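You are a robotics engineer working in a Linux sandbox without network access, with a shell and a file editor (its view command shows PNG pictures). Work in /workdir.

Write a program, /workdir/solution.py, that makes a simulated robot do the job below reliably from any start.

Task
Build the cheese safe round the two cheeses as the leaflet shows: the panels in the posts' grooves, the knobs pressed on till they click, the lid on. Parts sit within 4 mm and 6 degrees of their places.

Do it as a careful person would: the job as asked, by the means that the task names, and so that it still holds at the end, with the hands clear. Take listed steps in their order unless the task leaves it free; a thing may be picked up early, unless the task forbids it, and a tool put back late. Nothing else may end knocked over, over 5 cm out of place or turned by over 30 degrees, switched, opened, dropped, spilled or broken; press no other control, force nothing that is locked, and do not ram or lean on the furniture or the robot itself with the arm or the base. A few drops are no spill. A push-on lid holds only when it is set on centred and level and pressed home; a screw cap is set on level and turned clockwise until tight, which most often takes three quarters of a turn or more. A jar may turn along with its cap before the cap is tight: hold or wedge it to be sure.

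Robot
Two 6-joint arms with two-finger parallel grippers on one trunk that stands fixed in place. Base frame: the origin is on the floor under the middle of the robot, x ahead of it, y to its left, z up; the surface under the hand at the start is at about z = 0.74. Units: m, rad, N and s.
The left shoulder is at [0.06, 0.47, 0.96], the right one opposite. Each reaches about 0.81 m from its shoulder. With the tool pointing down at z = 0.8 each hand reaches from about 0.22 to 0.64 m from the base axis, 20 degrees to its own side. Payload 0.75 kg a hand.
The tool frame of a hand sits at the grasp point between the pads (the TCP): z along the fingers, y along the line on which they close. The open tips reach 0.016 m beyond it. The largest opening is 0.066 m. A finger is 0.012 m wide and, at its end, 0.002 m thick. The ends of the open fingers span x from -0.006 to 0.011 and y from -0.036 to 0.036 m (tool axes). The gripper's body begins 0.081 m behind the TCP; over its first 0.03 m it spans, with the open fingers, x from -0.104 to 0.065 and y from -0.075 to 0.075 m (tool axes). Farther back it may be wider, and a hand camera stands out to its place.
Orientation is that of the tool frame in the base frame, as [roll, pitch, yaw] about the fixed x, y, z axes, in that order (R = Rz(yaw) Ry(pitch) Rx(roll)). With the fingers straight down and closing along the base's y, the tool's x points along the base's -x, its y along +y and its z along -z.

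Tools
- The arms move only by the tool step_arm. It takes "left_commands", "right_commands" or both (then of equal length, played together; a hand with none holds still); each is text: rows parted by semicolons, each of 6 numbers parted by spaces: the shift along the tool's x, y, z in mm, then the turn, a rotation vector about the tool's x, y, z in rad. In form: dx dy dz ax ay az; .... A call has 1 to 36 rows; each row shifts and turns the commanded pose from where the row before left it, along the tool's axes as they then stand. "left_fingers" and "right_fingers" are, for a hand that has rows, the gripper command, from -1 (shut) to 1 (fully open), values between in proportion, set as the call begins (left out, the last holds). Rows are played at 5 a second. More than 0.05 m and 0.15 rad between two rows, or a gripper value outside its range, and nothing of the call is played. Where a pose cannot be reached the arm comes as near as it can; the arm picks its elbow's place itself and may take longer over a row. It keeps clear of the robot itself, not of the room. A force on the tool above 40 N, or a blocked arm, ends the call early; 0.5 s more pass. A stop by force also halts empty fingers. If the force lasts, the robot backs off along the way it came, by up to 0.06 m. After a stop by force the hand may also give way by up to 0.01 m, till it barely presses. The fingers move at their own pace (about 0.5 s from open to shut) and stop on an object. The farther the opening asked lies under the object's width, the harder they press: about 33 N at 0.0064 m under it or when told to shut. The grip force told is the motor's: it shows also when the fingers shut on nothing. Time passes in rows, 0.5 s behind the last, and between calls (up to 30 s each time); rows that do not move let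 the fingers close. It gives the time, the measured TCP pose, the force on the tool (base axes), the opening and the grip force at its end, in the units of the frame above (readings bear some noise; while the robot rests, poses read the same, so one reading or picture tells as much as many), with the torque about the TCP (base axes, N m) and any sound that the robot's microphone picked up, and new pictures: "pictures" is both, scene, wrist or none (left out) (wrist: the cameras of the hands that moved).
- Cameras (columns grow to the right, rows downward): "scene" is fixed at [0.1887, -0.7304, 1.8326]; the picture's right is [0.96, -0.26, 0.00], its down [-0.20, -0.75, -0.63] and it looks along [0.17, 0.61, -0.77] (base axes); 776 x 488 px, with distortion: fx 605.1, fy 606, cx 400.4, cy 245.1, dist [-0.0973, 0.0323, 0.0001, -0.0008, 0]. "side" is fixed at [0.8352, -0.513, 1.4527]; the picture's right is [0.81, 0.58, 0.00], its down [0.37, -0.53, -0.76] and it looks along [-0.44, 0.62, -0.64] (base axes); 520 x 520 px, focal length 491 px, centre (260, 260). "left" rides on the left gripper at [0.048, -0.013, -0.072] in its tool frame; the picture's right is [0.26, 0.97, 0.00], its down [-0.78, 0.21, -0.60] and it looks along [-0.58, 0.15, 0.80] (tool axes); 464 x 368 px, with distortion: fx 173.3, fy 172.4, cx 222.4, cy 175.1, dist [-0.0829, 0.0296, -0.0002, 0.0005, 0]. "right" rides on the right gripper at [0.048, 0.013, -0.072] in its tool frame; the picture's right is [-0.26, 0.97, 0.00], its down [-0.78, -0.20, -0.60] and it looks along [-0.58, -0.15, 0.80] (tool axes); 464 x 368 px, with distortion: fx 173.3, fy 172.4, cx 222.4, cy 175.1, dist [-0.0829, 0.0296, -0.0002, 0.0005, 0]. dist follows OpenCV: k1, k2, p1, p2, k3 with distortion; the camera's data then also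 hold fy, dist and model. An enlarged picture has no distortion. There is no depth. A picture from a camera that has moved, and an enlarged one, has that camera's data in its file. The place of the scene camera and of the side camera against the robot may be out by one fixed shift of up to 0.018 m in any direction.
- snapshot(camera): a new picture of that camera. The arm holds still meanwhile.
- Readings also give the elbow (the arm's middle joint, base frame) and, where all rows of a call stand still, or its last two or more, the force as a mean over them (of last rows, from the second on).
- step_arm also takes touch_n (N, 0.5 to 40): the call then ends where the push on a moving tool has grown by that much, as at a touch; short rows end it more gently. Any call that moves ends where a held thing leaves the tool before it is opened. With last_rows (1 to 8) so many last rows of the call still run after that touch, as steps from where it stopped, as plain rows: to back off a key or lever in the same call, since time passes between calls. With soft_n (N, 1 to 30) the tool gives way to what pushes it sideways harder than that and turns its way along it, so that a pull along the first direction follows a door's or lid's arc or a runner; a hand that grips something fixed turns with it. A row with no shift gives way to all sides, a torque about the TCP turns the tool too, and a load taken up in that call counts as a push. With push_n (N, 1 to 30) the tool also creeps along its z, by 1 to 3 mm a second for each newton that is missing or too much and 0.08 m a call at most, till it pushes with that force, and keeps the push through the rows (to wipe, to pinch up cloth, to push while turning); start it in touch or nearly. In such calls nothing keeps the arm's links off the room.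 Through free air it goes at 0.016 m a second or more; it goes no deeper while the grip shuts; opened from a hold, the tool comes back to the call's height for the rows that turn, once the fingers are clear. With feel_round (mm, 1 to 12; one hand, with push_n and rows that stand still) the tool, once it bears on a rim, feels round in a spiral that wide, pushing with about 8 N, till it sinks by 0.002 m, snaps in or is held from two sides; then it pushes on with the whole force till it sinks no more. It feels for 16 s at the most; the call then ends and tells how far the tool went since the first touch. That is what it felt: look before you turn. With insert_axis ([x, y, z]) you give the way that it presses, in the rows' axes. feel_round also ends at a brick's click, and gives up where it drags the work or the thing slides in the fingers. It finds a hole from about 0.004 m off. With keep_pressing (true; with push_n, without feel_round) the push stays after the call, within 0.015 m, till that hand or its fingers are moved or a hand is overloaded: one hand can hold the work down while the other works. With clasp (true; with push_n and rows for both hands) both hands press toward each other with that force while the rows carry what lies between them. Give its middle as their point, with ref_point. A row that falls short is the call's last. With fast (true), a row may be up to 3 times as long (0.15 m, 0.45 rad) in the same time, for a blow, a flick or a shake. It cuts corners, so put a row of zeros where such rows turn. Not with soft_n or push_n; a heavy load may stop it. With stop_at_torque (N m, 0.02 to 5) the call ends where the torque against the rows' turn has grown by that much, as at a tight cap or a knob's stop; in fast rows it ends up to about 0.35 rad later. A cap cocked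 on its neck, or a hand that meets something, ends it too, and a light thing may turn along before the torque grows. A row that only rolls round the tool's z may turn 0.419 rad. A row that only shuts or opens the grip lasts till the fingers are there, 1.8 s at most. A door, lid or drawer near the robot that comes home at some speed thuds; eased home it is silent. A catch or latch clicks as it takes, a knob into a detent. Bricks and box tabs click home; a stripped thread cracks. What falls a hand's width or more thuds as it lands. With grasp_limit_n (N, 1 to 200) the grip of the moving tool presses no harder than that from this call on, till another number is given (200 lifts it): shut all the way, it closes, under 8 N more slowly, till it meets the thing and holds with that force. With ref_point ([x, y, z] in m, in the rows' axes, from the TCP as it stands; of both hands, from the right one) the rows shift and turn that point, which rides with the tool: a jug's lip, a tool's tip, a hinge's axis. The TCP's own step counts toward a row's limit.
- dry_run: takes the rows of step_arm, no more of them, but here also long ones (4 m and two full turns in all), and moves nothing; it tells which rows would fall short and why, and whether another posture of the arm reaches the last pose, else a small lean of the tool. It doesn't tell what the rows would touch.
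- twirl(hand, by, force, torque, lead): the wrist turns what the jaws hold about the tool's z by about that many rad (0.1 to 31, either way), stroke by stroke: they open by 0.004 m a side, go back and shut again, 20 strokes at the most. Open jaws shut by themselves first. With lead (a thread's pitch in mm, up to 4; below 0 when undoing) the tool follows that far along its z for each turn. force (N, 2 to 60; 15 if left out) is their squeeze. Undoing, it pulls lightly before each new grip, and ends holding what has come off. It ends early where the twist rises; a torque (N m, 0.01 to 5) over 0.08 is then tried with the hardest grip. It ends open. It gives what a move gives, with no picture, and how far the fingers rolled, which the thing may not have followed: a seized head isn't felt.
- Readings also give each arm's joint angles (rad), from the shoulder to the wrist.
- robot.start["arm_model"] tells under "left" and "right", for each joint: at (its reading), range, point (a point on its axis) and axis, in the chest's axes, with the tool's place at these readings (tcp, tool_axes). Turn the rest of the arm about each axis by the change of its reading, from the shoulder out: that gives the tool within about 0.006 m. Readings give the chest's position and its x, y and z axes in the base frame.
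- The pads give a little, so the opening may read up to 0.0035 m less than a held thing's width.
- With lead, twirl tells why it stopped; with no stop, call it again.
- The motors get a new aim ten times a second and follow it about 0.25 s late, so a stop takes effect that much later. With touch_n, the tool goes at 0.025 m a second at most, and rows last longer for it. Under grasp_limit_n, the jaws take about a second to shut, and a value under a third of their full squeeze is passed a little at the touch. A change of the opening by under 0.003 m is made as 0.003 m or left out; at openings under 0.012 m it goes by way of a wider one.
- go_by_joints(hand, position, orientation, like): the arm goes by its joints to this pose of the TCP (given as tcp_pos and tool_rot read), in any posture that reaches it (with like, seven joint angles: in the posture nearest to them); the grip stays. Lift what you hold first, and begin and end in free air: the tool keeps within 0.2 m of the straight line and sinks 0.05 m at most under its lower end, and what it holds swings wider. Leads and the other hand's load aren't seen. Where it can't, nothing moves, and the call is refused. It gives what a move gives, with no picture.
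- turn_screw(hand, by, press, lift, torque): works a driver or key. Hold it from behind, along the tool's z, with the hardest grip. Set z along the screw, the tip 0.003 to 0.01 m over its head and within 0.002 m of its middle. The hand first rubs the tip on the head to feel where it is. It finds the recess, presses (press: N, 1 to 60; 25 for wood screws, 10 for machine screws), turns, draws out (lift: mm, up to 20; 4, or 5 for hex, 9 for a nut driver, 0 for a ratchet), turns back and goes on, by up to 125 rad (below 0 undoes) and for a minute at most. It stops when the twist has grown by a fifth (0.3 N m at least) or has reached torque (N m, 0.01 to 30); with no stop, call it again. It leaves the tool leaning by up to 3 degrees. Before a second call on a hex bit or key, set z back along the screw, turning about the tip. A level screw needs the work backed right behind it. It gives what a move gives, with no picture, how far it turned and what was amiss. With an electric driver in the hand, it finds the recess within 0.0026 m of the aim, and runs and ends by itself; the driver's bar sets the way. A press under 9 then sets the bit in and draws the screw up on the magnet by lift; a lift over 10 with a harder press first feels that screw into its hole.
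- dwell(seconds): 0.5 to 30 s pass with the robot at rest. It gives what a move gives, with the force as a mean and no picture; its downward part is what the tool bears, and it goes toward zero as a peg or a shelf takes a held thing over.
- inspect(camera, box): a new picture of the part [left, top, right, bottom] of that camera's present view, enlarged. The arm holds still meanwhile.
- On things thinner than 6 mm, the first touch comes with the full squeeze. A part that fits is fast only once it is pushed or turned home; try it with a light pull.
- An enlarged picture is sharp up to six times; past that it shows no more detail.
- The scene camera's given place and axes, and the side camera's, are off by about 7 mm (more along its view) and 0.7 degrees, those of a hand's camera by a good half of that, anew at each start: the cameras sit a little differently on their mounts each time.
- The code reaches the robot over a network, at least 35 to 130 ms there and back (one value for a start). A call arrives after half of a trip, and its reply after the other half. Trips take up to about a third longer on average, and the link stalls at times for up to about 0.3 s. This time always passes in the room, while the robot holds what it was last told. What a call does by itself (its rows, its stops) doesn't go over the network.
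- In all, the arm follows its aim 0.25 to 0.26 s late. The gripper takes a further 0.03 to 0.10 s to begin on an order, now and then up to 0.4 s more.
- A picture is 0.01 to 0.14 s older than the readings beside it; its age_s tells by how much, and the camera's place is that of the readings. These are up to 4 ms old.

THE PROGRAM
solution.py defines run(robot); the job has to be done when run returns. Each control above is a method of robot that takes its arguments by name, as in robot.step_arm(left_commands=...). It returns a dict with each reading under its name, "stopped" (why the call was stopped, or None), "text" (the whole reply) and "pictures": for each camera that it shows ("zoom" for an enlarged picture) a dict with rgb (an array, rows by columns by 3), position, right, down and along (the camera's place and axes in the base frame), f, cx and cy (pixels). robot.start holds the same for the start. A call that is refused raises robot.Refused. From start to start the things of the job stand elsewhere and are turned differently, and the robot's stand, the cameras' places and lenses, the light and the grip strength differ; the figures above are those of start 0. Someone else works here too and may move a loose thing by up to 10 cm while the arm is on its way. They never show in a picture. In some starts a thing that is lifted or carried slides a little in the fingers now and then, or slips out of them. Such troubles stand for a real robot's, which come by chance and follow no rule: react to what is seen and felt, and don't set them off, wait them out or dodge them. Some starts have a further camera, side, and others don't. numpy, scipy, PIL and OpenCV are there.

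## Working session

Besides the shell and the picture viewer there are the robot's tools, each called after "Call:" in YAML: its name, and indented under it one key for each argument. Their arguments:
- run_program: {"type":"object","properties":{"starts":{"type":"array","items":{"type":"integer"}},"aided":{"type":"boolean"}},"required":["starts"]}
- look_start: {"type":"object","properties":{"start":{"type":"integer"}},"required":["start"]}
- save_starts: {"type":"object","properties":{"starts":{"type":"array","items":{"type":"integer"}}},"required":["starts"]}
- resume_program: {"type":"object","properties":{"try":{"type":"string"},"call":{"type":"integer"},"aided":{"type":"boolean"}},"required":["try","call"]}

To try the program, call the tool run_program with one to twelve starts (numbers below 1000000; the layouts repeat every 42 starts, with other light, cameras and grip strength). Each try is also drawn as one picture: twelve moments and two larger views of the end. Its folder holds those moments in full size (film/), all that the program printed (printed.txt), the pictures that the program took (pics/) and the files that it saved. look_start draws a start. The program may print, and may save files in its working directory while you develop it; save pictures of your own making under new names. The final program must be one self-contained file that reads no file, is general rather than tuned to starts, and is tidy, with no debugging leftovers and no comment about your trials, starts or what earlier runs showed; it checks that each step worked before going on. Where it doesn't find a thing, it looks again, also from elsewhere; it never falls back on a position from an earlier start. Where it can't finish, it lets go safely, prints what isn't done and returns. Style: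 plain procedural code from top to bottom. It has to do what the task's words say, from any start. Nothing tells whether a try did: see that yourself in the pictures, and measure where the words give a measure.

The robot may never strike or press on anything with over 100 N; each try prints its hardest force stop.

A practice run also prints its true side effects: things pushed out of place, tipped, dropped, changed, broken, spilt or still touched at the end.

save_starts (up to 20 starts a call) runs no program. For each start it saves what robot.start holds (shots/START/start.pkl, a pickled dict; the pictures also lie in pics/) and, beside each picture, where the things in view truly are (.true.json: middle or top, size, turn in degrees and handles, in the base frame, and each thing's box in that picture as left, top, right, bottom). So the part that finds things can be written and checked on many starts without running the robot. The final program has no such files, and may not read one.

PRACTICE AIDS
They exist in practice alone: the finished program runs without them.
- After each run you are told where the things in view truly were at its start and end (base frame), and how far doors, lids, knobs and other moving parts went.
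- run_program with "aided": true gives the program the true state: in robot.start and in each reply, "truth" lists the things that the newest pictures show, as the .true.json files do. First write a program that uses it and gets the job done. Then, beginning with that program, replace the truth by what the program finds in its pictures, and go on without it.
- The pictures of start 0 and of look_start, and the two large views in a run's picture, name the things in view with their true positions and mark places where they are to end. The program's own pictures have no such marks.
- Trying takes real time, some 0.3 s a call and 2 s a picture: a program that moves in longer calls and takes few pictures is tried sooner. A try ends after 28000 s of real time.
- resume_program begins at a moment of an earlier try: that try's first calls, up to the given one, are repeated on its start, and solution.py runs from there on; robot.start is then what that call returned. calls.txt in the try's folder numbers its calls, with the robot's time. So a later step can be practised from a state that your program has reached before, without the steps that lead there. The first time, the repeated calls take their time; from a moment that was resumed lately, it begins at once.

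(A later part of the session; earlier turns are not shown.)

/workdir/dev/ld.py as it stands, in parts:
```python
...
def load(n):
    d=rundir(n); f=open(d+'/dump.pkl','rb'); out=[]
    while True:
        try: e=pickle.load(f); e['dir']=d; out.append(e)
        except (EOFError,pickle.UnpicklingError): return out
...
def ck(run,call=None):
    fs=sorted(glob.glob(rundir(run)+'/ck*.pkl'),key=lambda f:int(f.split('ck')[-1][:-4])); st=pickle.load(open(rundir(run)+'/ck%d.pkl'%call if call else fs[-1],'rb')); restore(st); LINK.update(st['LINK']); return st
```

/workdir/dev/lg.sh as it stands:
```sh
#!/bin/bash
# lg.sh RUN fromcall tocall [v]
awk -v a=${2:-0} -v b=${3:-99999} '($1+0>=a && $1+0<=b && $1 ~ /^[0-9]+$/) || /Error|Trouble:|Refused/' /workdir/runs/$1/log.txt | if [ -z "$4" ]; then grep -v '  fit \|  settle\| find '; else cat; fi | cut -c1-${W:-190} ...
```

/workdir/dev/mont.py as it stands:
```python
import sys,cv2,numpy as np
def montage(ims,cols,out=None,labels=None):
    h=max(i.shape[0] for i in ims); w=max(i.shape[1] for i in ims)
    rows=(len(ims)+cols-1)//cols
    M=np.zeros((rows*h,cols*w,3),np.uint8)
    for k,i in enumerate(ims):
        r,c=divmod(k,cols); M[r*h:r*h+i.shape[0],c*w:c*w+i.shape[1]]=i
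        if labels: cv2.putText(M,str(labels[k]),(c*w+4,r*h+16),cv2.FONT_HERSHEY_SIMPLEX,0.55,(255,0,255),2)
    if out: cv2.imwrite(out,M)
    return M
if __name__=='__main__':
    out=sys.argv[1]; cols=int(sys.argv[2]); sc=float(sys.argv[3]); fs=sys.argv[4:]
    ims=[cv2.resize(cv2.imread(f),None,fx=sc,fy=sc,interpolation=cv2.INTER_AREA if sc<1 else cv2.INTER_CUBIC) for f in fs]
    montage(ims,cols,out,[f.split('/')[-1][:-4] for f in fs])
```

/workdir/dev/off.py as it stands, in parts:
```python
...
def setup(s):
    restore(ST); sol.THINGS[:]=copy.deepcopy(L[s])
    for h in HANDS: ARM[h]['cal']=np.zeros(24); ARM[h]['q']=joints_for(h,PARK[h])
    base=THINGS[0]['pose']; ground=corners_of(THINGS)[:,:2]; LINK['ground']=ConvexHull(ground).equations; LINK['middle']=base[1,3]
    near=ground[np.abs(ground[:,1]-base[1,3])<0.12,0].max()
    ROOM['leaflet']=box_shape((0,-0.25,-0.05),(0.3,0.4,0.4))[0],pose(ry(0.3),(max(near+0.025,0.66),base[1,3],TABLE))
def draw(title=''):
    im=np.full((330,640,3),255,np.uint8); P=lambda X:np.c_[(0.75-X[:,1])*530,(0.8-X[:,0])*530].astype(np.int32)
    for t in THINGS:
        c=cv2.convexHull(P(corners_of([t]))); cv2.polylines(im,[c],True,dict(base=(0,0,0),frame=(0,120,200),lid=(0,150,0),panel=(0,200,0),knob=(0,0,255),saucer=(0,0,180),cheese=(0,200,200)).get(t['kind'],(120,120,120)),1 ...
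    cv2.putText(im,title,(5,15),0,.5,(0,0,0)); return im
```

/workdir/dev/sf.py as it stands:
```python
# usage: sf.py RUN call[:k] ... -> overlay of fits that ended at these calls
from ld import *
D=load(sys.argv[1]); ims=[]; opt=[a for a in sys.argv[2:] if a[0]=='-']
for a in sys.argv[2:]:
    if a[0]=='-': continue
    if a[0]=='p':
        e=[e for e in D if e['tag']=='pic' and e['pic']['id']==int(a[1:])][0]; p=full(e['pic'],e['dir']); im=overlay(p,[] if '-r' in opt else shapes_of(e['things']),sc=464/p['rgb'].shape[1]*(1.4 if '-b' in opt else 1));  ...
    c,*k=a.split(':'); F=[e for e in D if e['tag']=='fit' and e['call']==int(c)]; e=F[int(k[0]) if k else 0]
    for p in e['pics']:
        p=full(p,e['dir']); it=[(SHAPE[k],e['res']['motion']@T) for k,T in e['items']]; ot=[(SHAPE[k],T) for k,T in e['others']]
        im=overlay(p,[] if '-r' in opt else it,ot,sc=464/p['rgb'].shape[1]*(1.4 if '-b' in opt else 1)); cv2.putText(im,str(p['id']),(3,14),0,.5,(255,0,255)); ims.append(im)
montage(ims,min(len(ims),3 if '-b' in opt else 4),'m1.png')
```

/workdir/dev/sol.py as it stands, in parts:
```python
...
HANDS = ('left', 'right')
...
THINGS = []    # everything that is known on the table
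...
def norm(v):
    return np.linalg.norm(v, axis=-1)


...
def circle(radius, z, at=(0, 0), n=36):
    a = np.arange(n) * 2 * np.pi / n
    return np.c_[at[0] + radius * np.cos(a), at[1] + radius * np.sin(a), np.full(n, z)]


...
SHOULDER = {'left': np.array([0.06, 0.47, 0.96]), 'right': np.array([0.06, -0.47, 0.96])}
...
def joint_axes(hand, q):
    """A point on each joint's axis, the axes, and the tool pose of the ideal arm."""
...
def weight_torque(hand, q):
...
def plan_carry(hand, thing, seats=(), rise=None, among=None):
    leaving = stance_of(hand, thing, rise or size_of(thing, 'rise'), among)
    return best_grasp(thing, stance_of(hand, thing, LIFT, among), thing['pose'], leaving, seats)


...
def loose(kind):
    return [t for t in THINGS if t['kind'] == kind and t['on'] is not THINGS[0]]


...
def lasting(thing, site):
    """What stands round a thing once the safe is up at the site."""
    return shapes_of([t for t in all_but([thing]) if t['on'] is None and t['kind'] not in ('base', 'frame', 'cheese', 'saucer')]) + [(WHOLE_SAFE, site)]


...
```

View /workdir/runs/016_start5/film.png

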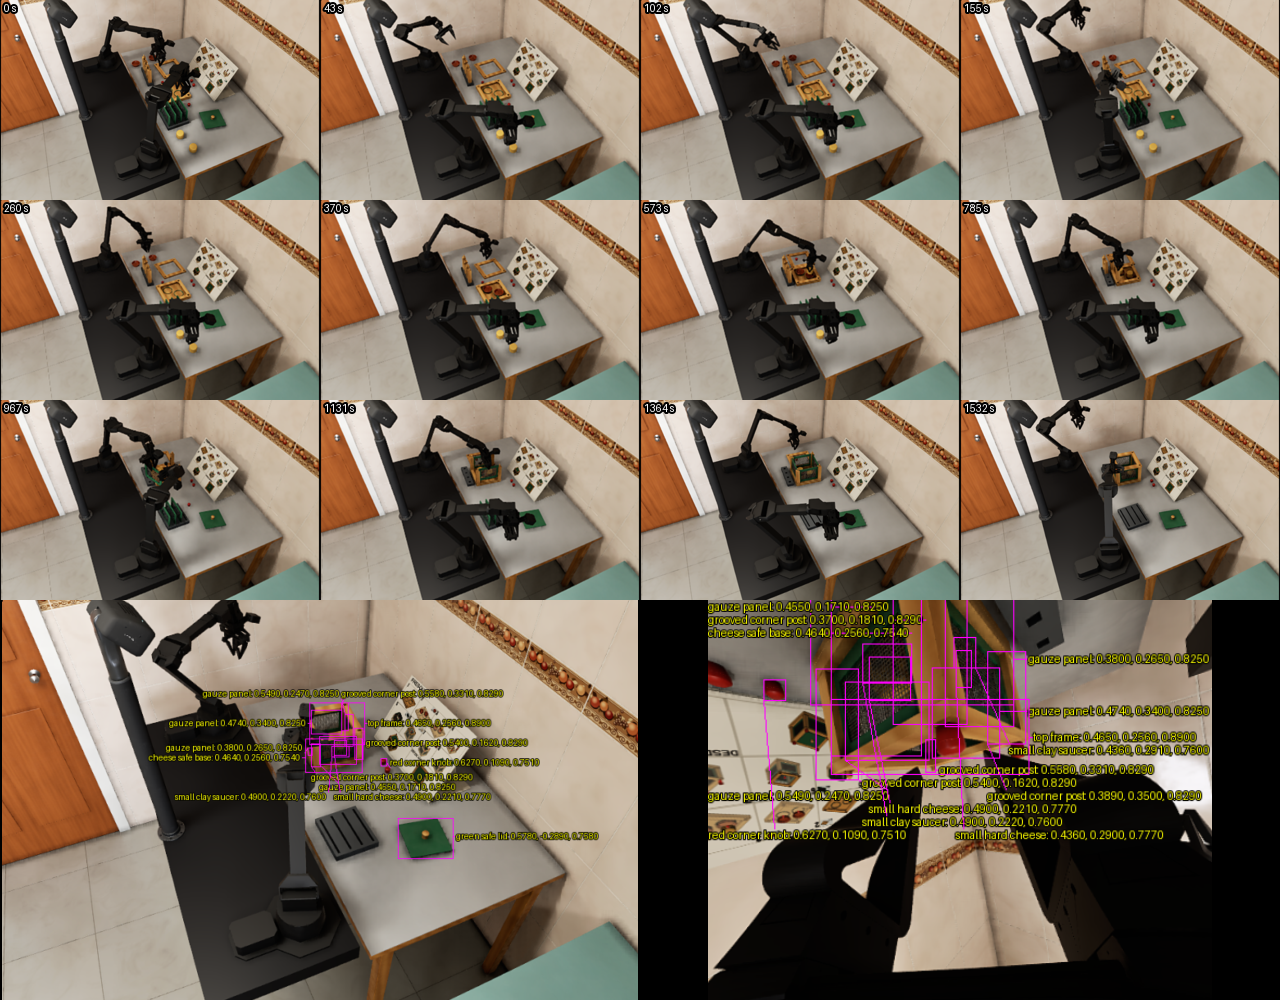

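```bash
cd /workdir/dev && ./lg.sh 016_start5 1074 1098 v | grep -v step | cut -c1-150; ./lg.sh 016_start5 1133 1158 v | grep -v ' step ' | cut -c1-150; python - <<'E'
from ld import *
D=load('016_start5')
print([(e['call'],round(e['w']*1000,1)) for e in D if e['tag']=='step' and (1080<e['call']<1095 or 1134<e['call']<1154)])
print([(e['call'],e['pic']['name']) for e in D if e['tag']=='pic' and e['call']>1090][:4],[(e['call'],e['pic']['name']) for e in D if e['tag']=='pic'][-4:])
E
python sf.py 016_start5 p1095 p1096 p1097 p1155 p1156 p1157 -r -b
```

```text
1074 1439 fit knob 1 [1072, 1073, 1074] m0.91 c0.96 n147 [-0.1 -0. 0.1 -1.2 -2.4 -4. ]
1074 1439 grip moved 0.2 w 20.5
1075 1439 fit base 10 [1072, 1073, 1074, 1075] m0.83 c0.90 n1244 [-0.4 0.3 -0.2 -0.1 -0.9 0.2]
1075 1439 fit knob 1 [1072, 1073, 1074, 1075] m0.91 c0.95 n216 [ 0.1 -0. -0. -1.8 -11.3 -1.2]
1076 1442 settle [-0.1 -0.1 -0.7 1. -2.5 -2.7]
1080 1443 fit knob 1 [1078, 1079, 1080] m0.91 c0.94 n149 [ 0. -0. -0.1 -5.7 16.1 -1.5]
1080 1443 grip moved 0.4 w 20.5
1081 1443 fit base 10 [1078, 1079, 1080, 1081] m0.82 c0.91 n1189 [ 0.1 -0.3 -0. -0.3 -1.1 -0.2]
1081 1443 fit knob 1 [1078, 1079, 1080, 1081] m0.91 c0.95 n218 [ 0. -0. 0.1 4.4 -9.4 -1.6]
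1081 1443 settle [-0. 0.1 -0.4 -0.3 3.5 -4.8]
1084 1448 lower 0.0 [-0.4 0.3 -1.5 -1. -6.9 -0.8] F [ 0.4 -0.1 8.6]
1091 1455 pressed False
1098 1459 fit base 10 [1095, 1096, 1097, 1098] m0.76 c0.82 n1523 [ 0.4 -0.3 -0.2 0.1 -0.2 0.4]
1098 1459 fit knob 1 [1095, 1096, 1097] m0.92 c1.00 n246 [ -0.3 -0.5 1.4 -11.1 0.3 1.4]
1098 1459 seated knob [-0.3 -0.5 0. 0. -0. 0. ]
1098 1459 ===== knob cpu 9 wall 1044
<run_path>.Trouble: no way to bring a knob into place
1133 1508 fit knob 1 [1131, 1132, 1133] m0.85 c0.90 n175 [-0.1 0.1 0.1 -2.5 76.2 2.6]
1133 1508 grip moved 1.3 w 20.9
1134 1508 fit base 10 [1131, 1132, 1133, 1134] m0.76 c0.92 n1787 [ 0.1 0. -2.7 -0.5 0.1 -0.8]
1134 1508 fit knob 1 [1131, 1132, 1133, 1134] m0.85 c0.92 n242 [ -0.3 -0.1 0.4 5.2 -56. -2.8]
1135 1510 settle [-0.8 -0.4 -0.5 -1.1 -4.7 0.5]
1138 1514 lower 0.0 [-2.6 -0.3 -2.1 4.1 0.6 1.6] F [2.5 4.8 5.2]
1145 1520 ! step_arm None | heard: snap ["right joints allow a turn about the tool's z of", 'heard']
1151 1527 pressed False
1158 1531 fit base 10 [1155, 1156, 1157, 1158] m0.79 c0.88 n1439 [ 0.3 0.1 -2.3 -1.2 0.5 -2.2]
1158 1531 fit knob 1 [1155, 1156, 1157] m0.91 c0.99 n224 [ -0.7 -1.7 0.5 -21.2 12. -1.8]
1158 1531 seated knob [-0.7 -1.7 -0. 0. 0. 0. ]
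1158 1531 ===== knob cpu 13 wall 1116
1158 1531 Traceback (most recent call last):
<run_path>.Trouble: no way to bring a knob into place
1158 1531 ===== end cpu 14 wall 1116
[(1082, 20.5), (1083, 20.5), (1084, 20.5), (1085, 20.5), (1086, 18.6), (1087, 18.6), (1088, 18.6), (1089, 18.6), (1090, 18.6), (1091, 18.6), (1092, 35.7), (1093, 37.6), (1094, 37.6), (1135, 20.9), (1136, 20.9), (1137, 20.9), (1138, 20.9), (1139, 20.9), (1140, 20.9), (1141, 20.9), (1142, 20.9), (1143, 20.9), (1144, 20.9), (1145, 20.1), (1146, 20.1), (1147, 20.1), (1148, 20.1), (1149, 20.1), (1150, 20.1), (1151, 20.1), (1152, 38.4), (1153, 38.0)]
[(1095, 'left'), (1096, 'scene'), (1097, 'side'), (1098, 'left')] [(1155, 'right'), (1156, 'scene'), (1157, 'side'), (1158, 'right')]
```

View /workdir/dev/m1.png

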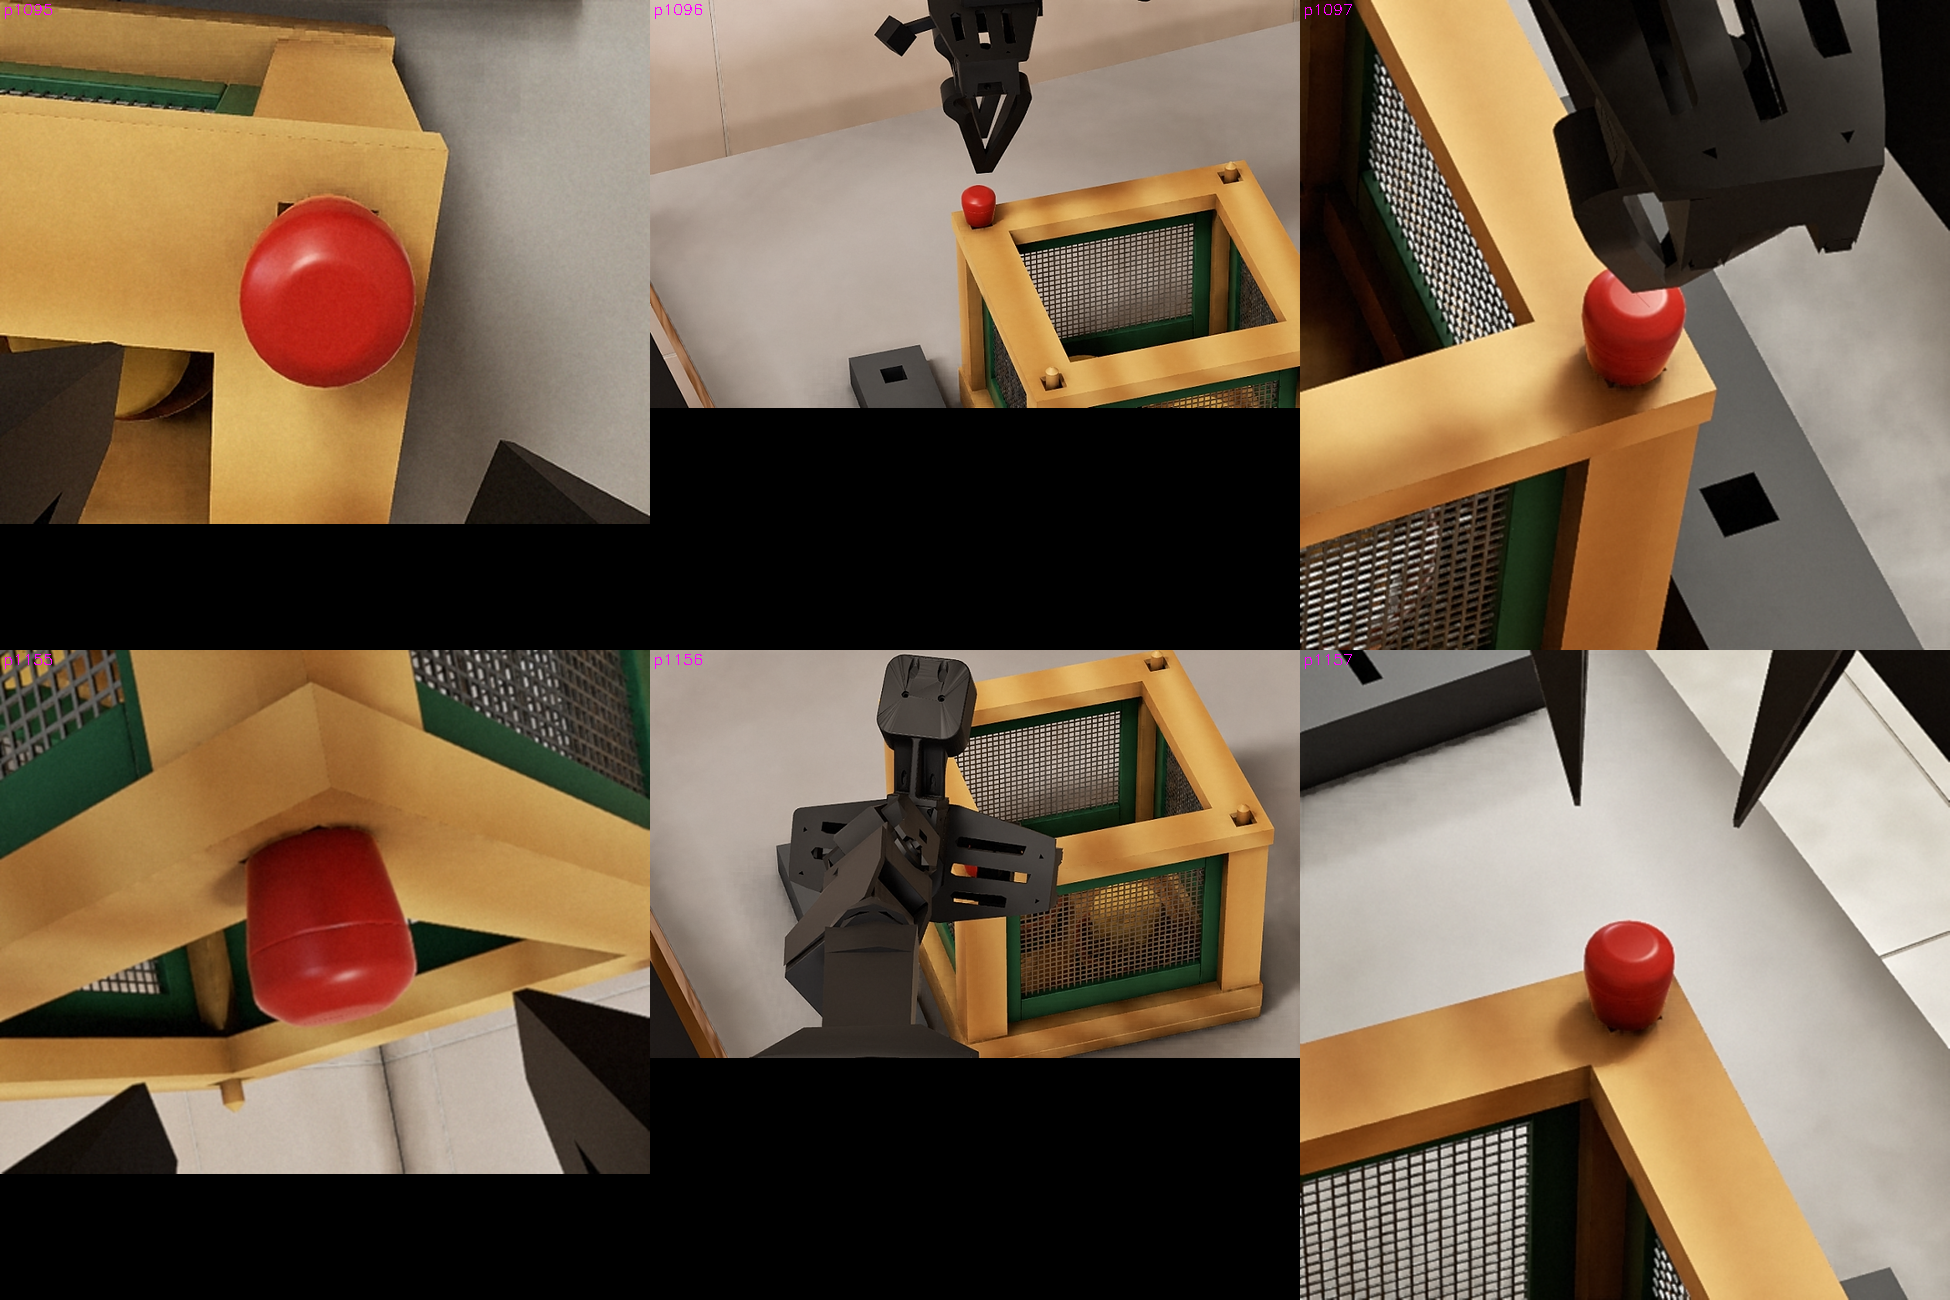

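```bash
cd /workdir/dev && cat > t40.py <<'E'
from ld import *
for run in ('015_start5','016_start5','015_start2','014_start3'):
  D=load(run)
  for h in HANDS:
    S=[e for e in D if e['tag']=='step' and e['hand']==h]
    if len(S)<15: continue
    tau=[];d=[];g=[]
    for e in S:
        P,A,T=joint_axes(h,e['q']); J=np.c_[np.cross(A,T[:3,3]-P),A]
        tau.append(J@np.r_[e['F'],e['M']]); d.append(e['aim']-e['q']); g.append(weight_torque(h,e['q']))
    tau,d,g=map(np.array,(tau,d,g)); out=[]
    for j in range(6):
        X=np.c_[-d[:,j],g[:,j],np.ones(len(d))]; c=np.linalg.lstsq(X,tau[:,j],rcond=None)[0]; out.append('%.0f (%.2f)'%(c[0],np.std(X@c-tau[:,j])))
    print(run,h,len(S),out)
ck('016_start5')
for k in loose('knob'):
    print(k['pose'][:3,3],[plan_carry(h,k)[0] for h in HANDS],[plan_carry(h,k,among=lasting(k,THINGS[0]['pose']))[0] for h in HANDS],[plan_carry(h,k,among=[])[0] for h in HANDS])
ck('015_start5',304); print(THINGS[0]['pose'][:3,3])
for k in loose('knob'):
    print(k['pose'][:3,3],[plan_carry(h,k)[0] for h in HANDS],[plan_carry(h,k,among=lasting(k,THINGS[0]['pose']))[0] for h in HANDS])
E
python t40.py; cat t32.py; cat t33.py; cat off.py
```

```text
015_start5 left 580 ['59 (0.58)', '81 (1.92)', '251 (1.85)', '4 (0.23)', '-5 (1.70)', '2 (0.03)']
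015_start5 right 119 ['36 (0.97)', '47 (1.27)', '284 (1.42)', '3 (0.49)', '75 (1.75)', '-0 (0.04)']
016_start5 left 64 ['56 (0.29)', '122 (2.01)', '316 (1.49)', '26 (0.16)', '-15 (1.02)', '2 (0.05)']
016_start5 right 41 ['-126 (0.79)', '175 (2.17)', '323 (1.55)', '37 (0.52)', '105 (1.37)', '2 (0.07)']
015_start2 left 154 ['59 (0.61)', '52 (1.39)', '129 (1.95)', '10 (0.25)', '-32 (1.45)', '0 (0.04)']
015_start2 right 28 ['122 (1.37)', '-43 (0.89)', '200 (2.82)', '21 (0.30)', '-6 (2.83)', '-1 (0.04)']
014_start3 left 41 ['11 (0.80)', '7 (0.90)', '360 (1.37)', '55 (0.25)', '-12 (1.90)', '2 (0.03)']
014_start3 right 36 ['107 (1.39)', '-13 (0.45)', '274 (1.74)', '39 (0.29)', '-45 (2.33)', '4 (0.03)']
[0.63 0.09 0.74] [inf, inf] [inf, inf] [np.float64(1.0286341492871403), inf]
[0.62 0.04 0.74] [inf, inf] [inf, inf] [np.float64(2.2435813923404075), inf]
[0.47 0.24 0.74]
[0.63 0.09 0.74] [inf, inf] [inf, inf]
[0.49 0.46 0.74] [np.float64(0.0003067420631148351), inf] [np.float64(0.0003067420631148351), inf]
[0.62 0.04 0.74] [inf, inf] [inf, inf]
[ 0.49 -0.12  0.74] [inf, np.float64(0.14623690968275596)] [inf, np.float64(0.1100580993415696)]
from off import *
OUT=[]; ROUTE=len(sys.argv)>1 and sys.argv[1]=='r'
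def go(h,T,w=0.03):
    q=joints_for(h,T,0.05)
    if q is None: raise Trouble('reach')
    if ROUTE: sol.find_route(h,q,w)
    put(h,T)
def put(h,T):
    ARM[h]['q']=joints_for(h,T,0.1)
    if ARM[h]['held']: ARM[h]['held']['pose']=tool_at(h)@ARM[h]['grip']
def tl(g): return '%.0f'%np.degrees(np.arccos(-g[2,2]))
def park_(h):
    if norm(tool_at(h)[:3,3]-PARK[h][:3,3])>0.05: go(h,PARK[h])
def pick_(h,t,g):
    park_(OTHER[h]); T=t['pose']@g; ARM[h]['width']=size_of(t,'opening'); go(h,T@shift(z=-BACK),ARM[h]['width']); put(h,T); ARM[h]['width']=size_of(t,'width'); take_hold(h,t); put(h,shift(z=0.034)@T); OUT.append(h[0].upper()+t['kind'][:2]+tl(g))
def drop(h,T):
    t=ARM[h]['held']; put(h,T@inv(ARM[h]['grip'])); ARM[h].update(held=None,grip=None,width=size_of(t,'opening')); t['pose']=T; put(h,tool_at(h)@shift(z=-BACK))
def set_down_(h,T):
    t=ARM[h]['held']; st=stance_of(h,t,LIFT); T=min(like_poses(t,[T]),key=lambda G:st(G@inv(ARM[h]['grip'])))
    go(h,shift(z=0.034)@T@inv(ARM[h]['grip']),ARM[h]['width']); drop(h,T); OUT[-1]+='>T'
def set_into_(h,base,seats):
    t=ARM[h]['held']; st=stance_of(h,t,size_of(t,'rise')); T=min(like_poses(t,seats),key=lambda G:st(G@inv(ARM[h]['grip']))); OUT[-1]+='(%.1f)'%st(T@inv(ARM[h]['grip']))
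    go(h,shift(z=size_of(t,'rise'))@T@inv(ARM[h]['grip']),ARM[h]['width']); drop(h,T); return inv(base['pose'])@T
def check_(h,t,seat): t['on']=THINGS[0]
def hand_(giver,t,second,meeting):
    go(giver,meeting@inv(ARM[giver]['grip']),0.006); h=OTHER[giver]; ARM[h]['width']=0.022; go(h,meeting@second@shift(z=-BACK),0.022); put(h,meeting@second); take_hold(h,t); ARM[giver].update(held=None); put(giver,tool_at(giver)@shift(z=-BACK)); park_(giver); OUT[-1]+='>H'+tl(second)
def slide_(h,g,site):
    b=THINGS[0]; park_(OTHER[h]); ARM[h]['width']=0.04; go(h,b['pose']@g@shift(z=-BACK),0.04); move_things(group_of(b),site@inv(b['pose'])); put(h,site@g@shift(z=-BACK)); OUT.append('slide%s(%.2f,%.2f)'%(tl(g),*site[:2,3]))
sol.park=park_; sol.pick=pick_; sol.set_down=set_down_; sol.set_into=set_into_; sol.check_seat=check_; sol.hand_over=hand_; sol.slide_base=slide_; sol.inspect_posts=lambda:0
if __name__=='__main__':
  for s in [int(a) for a in sys.argv[1:] if a!='r']:
    setup(s); OUT.clear(); t0=time.time()
    for h in HANDS: ARM[h].update(held=None,grip=None,width=0.066)
    for t in THINGS: t.update(lost=False,home=None)
    try:
        for k in SEATS: sol.make_room(k); sol.build_in(k)
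    except Trouble as e: OUT.append('FAIL %s'%e)
    print(s,' '.join(OUT).replace('(0.0)','').replace('(0.1)',''),'%.0fs'%(time.time()-t0),flush=True)
from t32 import *
ims=[]
P=lambda X:np.c_[(0.75-X[:,1])*530,(0.8-X[:,0])*530].astype(np.int32)
for s in [a for a in sys.argv[1:] if a!='r']:
    if '_' in s: ck(s)
    else: setup(int(s))
    OUT.clear()
    for h in HANDS: ARM[h].update(held=None,grip=None,width=0.066)
    try:
        for k in SEATS:
            if loose(k): sol.make_room(k); sol.build_in(k)
    except Trouble as e: OUT.append('FAIL %s'%e); kind=[k for k in SEATS if k in str(e)][0]
    print(s,' '.join(OUT).replace('(0.0)','').replace('(0.1)',''))
    im=draw(str(s))
    for p in P(table_spots(0.0,0.01,[],-1)[0]): im[p[1],p[0]]=(150,150,150)
    if 'FAIL' in OUT[-1]:
        for x in loose(kind): print('  ',x['pose'][:2,3],[ '%.1f'%plan_carry(h,x,())[0] for h in HANDS],end='')
        print()
    ims.append(im)
if len(ims)%2: ims.append(ims[-1]*0)
cv2.imwrite('/workdir/dev/m1.png',np.vstack([np.hstack(ims[i:i+2]) for i in range(0,len(ims),2)]))
from ld import *
L=pickle.load(open('/workdir/dev/states/layouts.pkl','rb'))
ST=pickle.load(open('/workdir/dev/states/1.pkl','rb'))[0]
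def setup(s):
    restore(ST); sol.THINGS[:]=copy.deepcopy(L[s])
    for h in HANDS: ARM[h]['cal']=np.zeros(24); ARM[h]['q']=joints_for(h,PARK[h])
    base=THINGS[0]['pose']; ground=corners_of(THINGS)[:,:2]; LINK['ground']=ConvexHull(ground).equations; LINK['middle']=base[1,3]
    near=ground[np.abs(ground[:,1]-base[1,3])<0.12,0].max()
    ROOM['leaflet']=box_shape((0,-0.25,-0.05),(0.3,0.4,0.4))[0],pose(ry(0.3),(max(near+0.025,0.66),base[1,3],TABLE))
def draw(title=''):
    im=np.full((330,640,3),255,np.uint8); P=lambda X:np.c_[(0.75-X[:,1])*530,(0.8-X[:,0])*530].astype(np.int32)
    for t in THINGS:
        c=cv2.convexHull(P(corners_of([t]))); cv2.polylines(im,[c],True,dict(base=(0,0,0),frame=(0,120,200),lid=(0,150,0),panel=(0,200,0),knob=(0,0,255),saucer=(0,0,180),cheese=(0,200,200)).get(t['kind'],(120,120,120)),1)
    cv2.putText(im,title,(5,15),0,.5,(0,0,0)); return im
```

```bash
cd /workdir/dev && cat > t41.py <<'E'
from off import *
ims=[]
for s in range(20):
    setup(s); im=draw(str(s))
    for h,c in (('left',(255,150,150)),('right',(255,150,255))):
        for r in (0.52,0.66): cv2.circle(im,(int((0.75-SHOULDER[h][1])*530),int((0.8-SHOULDER[h][0])*530)),int(r*530),c,1)
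    ims.append(cv2.resize(im,None,fx=0.78,fy=0.78,interpolation=cv2.INTER_AREA))
cv2.imwrite('m1.png',np.vstack([np.hstack(ims[i:i+4]) for i in range(0,20,4)]))
E
python t41.py
```

```text
(no output)
```

View /workdir/dev/m1.png

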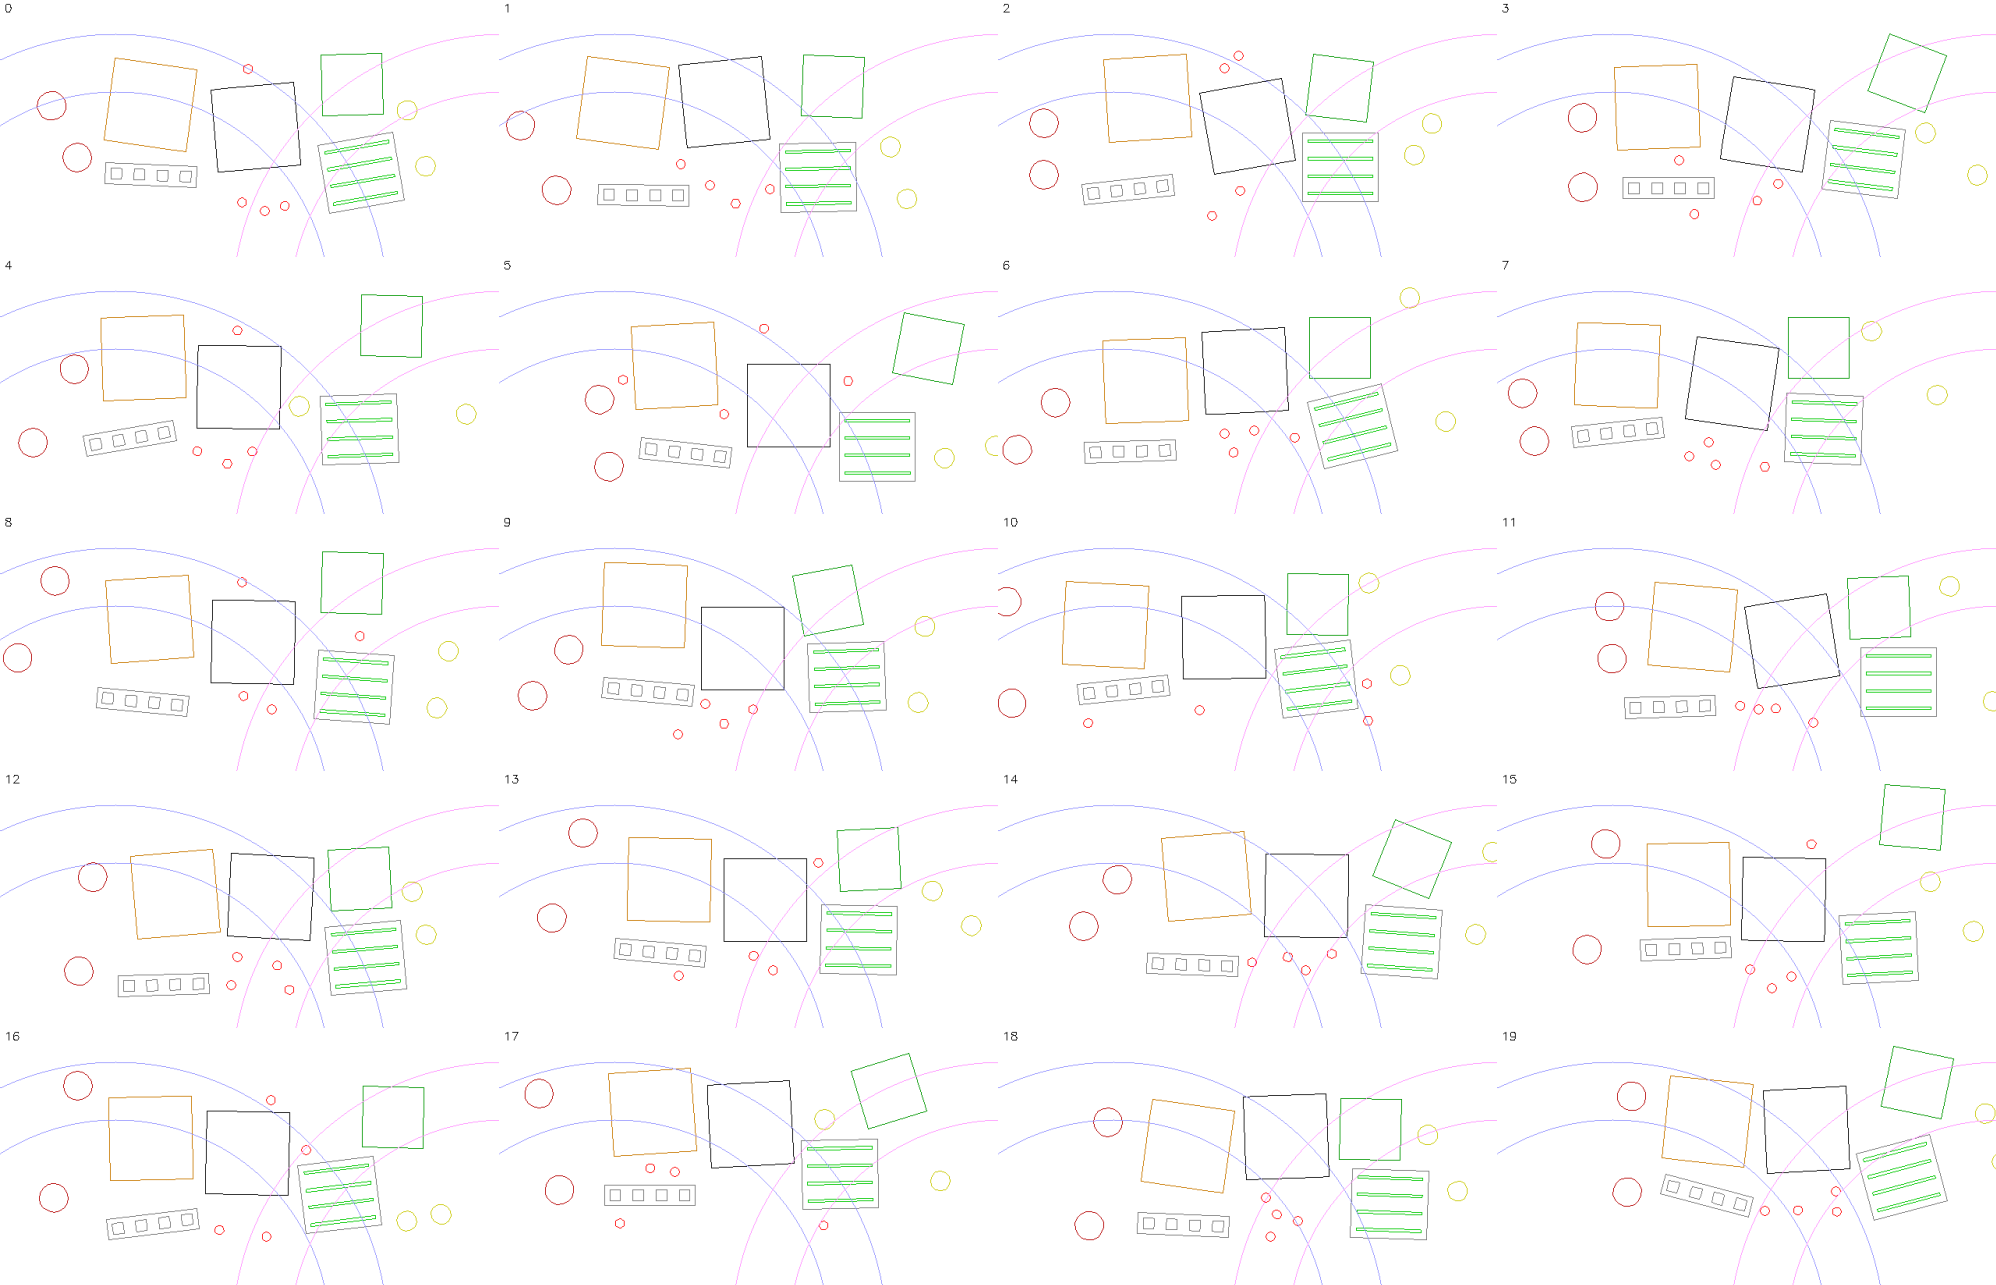

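```bash
cd /workdir/dev && ./lg.sh 015_start5 100 360 | grep -v 'lower\|grip moved\|closed' | cut -c1-120; grep 'find knob' ../runs/015_start5/log.txt | cut -c1-100
```

```text
 123 241 ===== saucer cpu 28 wall 174
 123 241 approach left saucer [465.8 493.1 740. ] tilt 17
 141 274 set_into left
 141 274 ===== set cpu 29 wall 191
 163 297 seated saucer [-0.4 0.5 0. 0. 0. 0. ]
 163 297 ===== saucer cpu 32 wall 215
 163 297 approach left saucer [302. 474. 740.4] tilt 22
 180 318 set_into left
 180 318 ===== set cpu 33 wall 229
 208 349 seated saucer [ 0.5 -0.8 0. 0. 0. 0. ]
 208 349 approach left frame [543.8 309.4 740.4] tilt 0
 225 383 set_down left [500. 480. 740.]
 235 397 approach left knob [411.9 166.6 740.3] tilt 0
 251 416 set_down left [488. 464. 740.]
 261 433 approach left base [441.8 36.8 738.7] tilt 0
 280 457 slid [ 0.4 3.5 0.2 -0.2 -1.4 4.2]
 280 457 approach left base [456.6 160.9 740.2] tilt 0
 304 482 slid [-2.6 0.3 0.2 -1.4 -1.7 3.1]
 304 482 ===== cheese cpu 56 wall 382
 305 493 approach right cheese [ 333.7 -462.5 740.5] tilt 0
 320 509 set_down right [308. 8. 740.]
 333 544 approach left cheese [305.4 7.6 741.1] tilt 0
 352 568 set_into left
 352 568 ===== set cpu 62 wall 440
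<run_path>.Trouble: the frame does not go into its place
 123  241 find knob 0.75 [629.9  90.9 739.8] -0.0
 123  241 find knob 0.74 [411.9 166.6 740.3] -0.0
 123  241 find knob 0.73 [620.6  41.2 739.5] 0.0
 123  241 find knob 0.66 [ 488.2 -124.3  739.8] 0.0
```

```bash
cd /workdir/dev && cat > t40.py <<'E'
from ld import *
D=load('016_start5'); S={e['call']:e for e in D if e['tag']=='step'}
def td(e):
    P,A,T=joint_axes(e['hand'],e['q']); J=np.c_[np.cross(A,T[:3,3]-P),A]; return J@np.r_[e['F'],e['M']],e['aim']-e['q']
for c in (1085,1087,1088,1089,1090,1091,1146,1148,1150):
    t,d=td(S[c]); print(c,t,d*1000)
E
python t40.py
```

```text
1085 [-0.23 -3.64 -3.1  -0.15  0.11  0.05] [-0.24  7.47 -2.22 -0.69  3.67 -0.42]
1087 [-0.07 -3.57 -1.8  -0.09  0.44  0.  ] [-0.33 10.01 -5.06 -1.05 13.71 -0.65]
1088 [ 0.03 -4.49 -2.07 -0.04  1.15  0.01] [-0.15 13.44 -0.96 -1.66  2.41 -1.42]
1089 [-0.18 -8.54 -6.37 -0.23  0.5   0.08] [ 0.5  20.92  6.46  1.   -3.12 -2.19]
1090 [ -0.17 -13.44 -10.93  -0.5    0.     0.15] [ 4.22 34.87 11.83  1.37 -2.88 -0.95]
1091 [ -0.09 -12.93 -10.42  -0.46   0.07   0.13] [ 4.22 35.09 11.47  1.12 -1.11 -0.96]
1146 [  0.42 -14.12 -10.12  -0.86  -3.38   0.1 ] [ 3.29 37.5  24.13  3.39 12.45  2.4 ]
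1148 [ -0.05 -18.13 -11.69  -1.19  -3.35   0.  ] [ 6.31 59.69 33.8  -4.6   8.34 15.09]
1150 [ -1.66 -24.12 -13.94  -1.43  -3.64   0.15] [ 7.12 92.43 43.36 10.02 19.67  5.19]
```

```bash
cd /workdir/dev && cat > mv.py <<'E'
# lists when things truly moved while not near a hand
from ld import *
for run in sys.argv[1:]:
    D=load(run); last={}
    for e in D:
        if e['tag']!='pic' or not e['truth']: continue
        for n in ('top frame','green safe lid','cheese safe base'):
            c=[t for t in e['truth'] if t['name']==n]
            if c:
                p=np.r_[c[0]['centre'],c[0]['yaw']]
                if n in last and norm((p-last[n][1])[:3])>0.004: print(run,n,'between',last[n][0],e['call'],last[n][1],p)
                last[n]=(e['call'],p)
E
python mv.py 015_start5 | cut -c1-130; grep -l "MOVED" ../runs/*/log.txt
```

```text
015_start5 top frame between 216 223 [  0.54   0.33   0.75 -87.  ] [  0.54   0.33   0.78 -87.  ]
015_start5 top frame between 225 228 [  0.54   0.33   0.78 -87.  ] [  0.49   0.49   0.78 -90.  ]
015_start5 top frame between 228 235 [  0.49   0.49   0.78 -90.  ] [  0.49   0.49   0.75 -91.  ]
015_start5 top frame between 261 264 [  0.49   0.49   0.75 -91.  ] [  0.5    0.44   0.75 -91.  ]
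015_start5 cheese safe base between 268 278 [  0.44   0.05   0.75 -90.  ] [  0.45   0.17   0.75 -96.  ]
015_start5 top frame between 289 302 [  0.5    0.44   0.75 -91.  ] [  0.51   0.46   0.75 -95.  ]
015_start5 cheese safe base between 289 302 [  0.45   0.17   0.75 -96.  ] [  0.46   0.26   0.75 -96.  ]
015_start5 top frame between 1010 1020 [  0.51   0.46   0.75 -95.  ] [  0.51   0.47   0.78 -95.  ]
015_start5 top frame between 1022 1025 [  0.51   0.47   0.78 -95.  ] [  0.47   0.26   0.93 -95.  ]
015_start5 top frame between 1028 1036 [  0.47   0.26   0.93 -95.  ] [  0.47   0.26   0.91 -96.  ]
../runs/011_start31/log.txt
../runs/012_start5/log.txt
../runs/013_start5/log.txt
../runs/014_start0/log.txt
../runs/015_start5/log.txt
../runs/016_start5/log.txt
```

```bash
cd /workdir/dev && for r in 011_start31 012_start5 013_start5 014_start0; do echo $r; grep -B2 -A3 MOVED ../runs/$r/log.txt | grep -v ' fit ' | cut -c1-110 | head -8; done; python mv.py 012_start5 013_start5 014_start5 014_start0 014_start2 015_start0 015_start2 2>&1| cut -c1-130 | grep -v "0.78"; ./lg.sh 015_start5 255 266 v | cut -c1-120; sed -n '259,264p' ../runs/015_start5/calls.txt
```

```text
011_start31
 150  284 find base 0.14 [422.9  86.  739.8] -91.0
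 150  284 MOVED the base has moved
 150  284   approach left saucer [452.3  52.3 782.9] tilt 14
012_start5
 266  432 find cheese 0.22 [ 336.3 -468.   739.3] -0.0
 266  432 MOVED the cheese has moved
 266  432   approach right cheese [ 336.3 -468.   739.3] tilt 15
 272  435 find cheese 0.21 [ 336.2 -468.2  738.8] -0.0
 272  435 MOVED the cheese has moved
 272  435   approach right cheese [ 336.2 -468.2  738.8] tilt 15
 278  437 find cheese 0.21 [ 336.4 -468.1  738.5] -0.0
 278  437 MOVED the cheese has moved
013_start5
 165  339 find saucer 0.44 [494.2 449.9 741.5] 0.0
 165  339 MOVED the saucer has moved
 165  339   approach left saucer [494.2 449.9 741.5] tilt 17
 171  346     settle [ 0.4  0.7  0.6 -0.7  1.8 -1.9]
014_start0
 195  358 find saucer 0.50 [489.8 579.3 740.6] 0.0
 195  358 MOVED the saucer has moved
 195  358 ===== saucer cpu 33 wall 272
 195  358   approach left saucer [489.8 579.3 740.6] tilt 17
012_start5 cheese safe base between 201 209 [  0.44   0.05   0.75 -90.  ] [  0.44   0.04   0.75 -89.  ]
012_start5 cheese safe base between 247 257 [  0.44   0.04   0.75 -89.  ] [  0.34   0.06   0.75 -89.  ]
013_start5 cheese safe base between 296 306 [  0.44   0.05   0.75 -90.  ] [  0.33   0.06   0.75 -90.  ]
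014_start0 top frame between 258 265 [ 0.52  0.58  0.77 95.  ] [ 0.52  0.58  0.75 95.  ]
015_start2 cheese safe base between 230 243 [  0.49   0.15   0.75 -80.  ] [  0.5    0.24   0.75 -84.  ]
015_start2 cheese safe base between 251 262 [  0.5    0.24   0.75 -84.  ] [  0.5    0.35   0.75 -81.  ]
 257 428 lower 0.0 [-1. 0.2 -2.5 0.3 -4.1 -0. ] F [-0.4 0.4 8.8]
 261 433 fit knob 1 [261] m0.92 c1.00 n161 [ 0.3 0.1 0.6 -0.2 0.8 0. ]
 261 433 approach left base [441.8 36.8 738.7] tilt 0
 265 438 fit base 3 [264, 265] m0.70 c0.88 n1024 [ 0.8 0.3 -0.8 -1.9 2.8 -1.8]
 266 440 settle [ 0.1 -0.2 -1. 0.2 -3.6 -2.5]
<run_path>.Trouble: the frame does not go into its place
259 431.8 s step_arm
260 432.6 s step_arm
261 432.6 s inspect
262 437.4 s step_arm
263 438.2 s step_arm
264 438.2 s inspect
```

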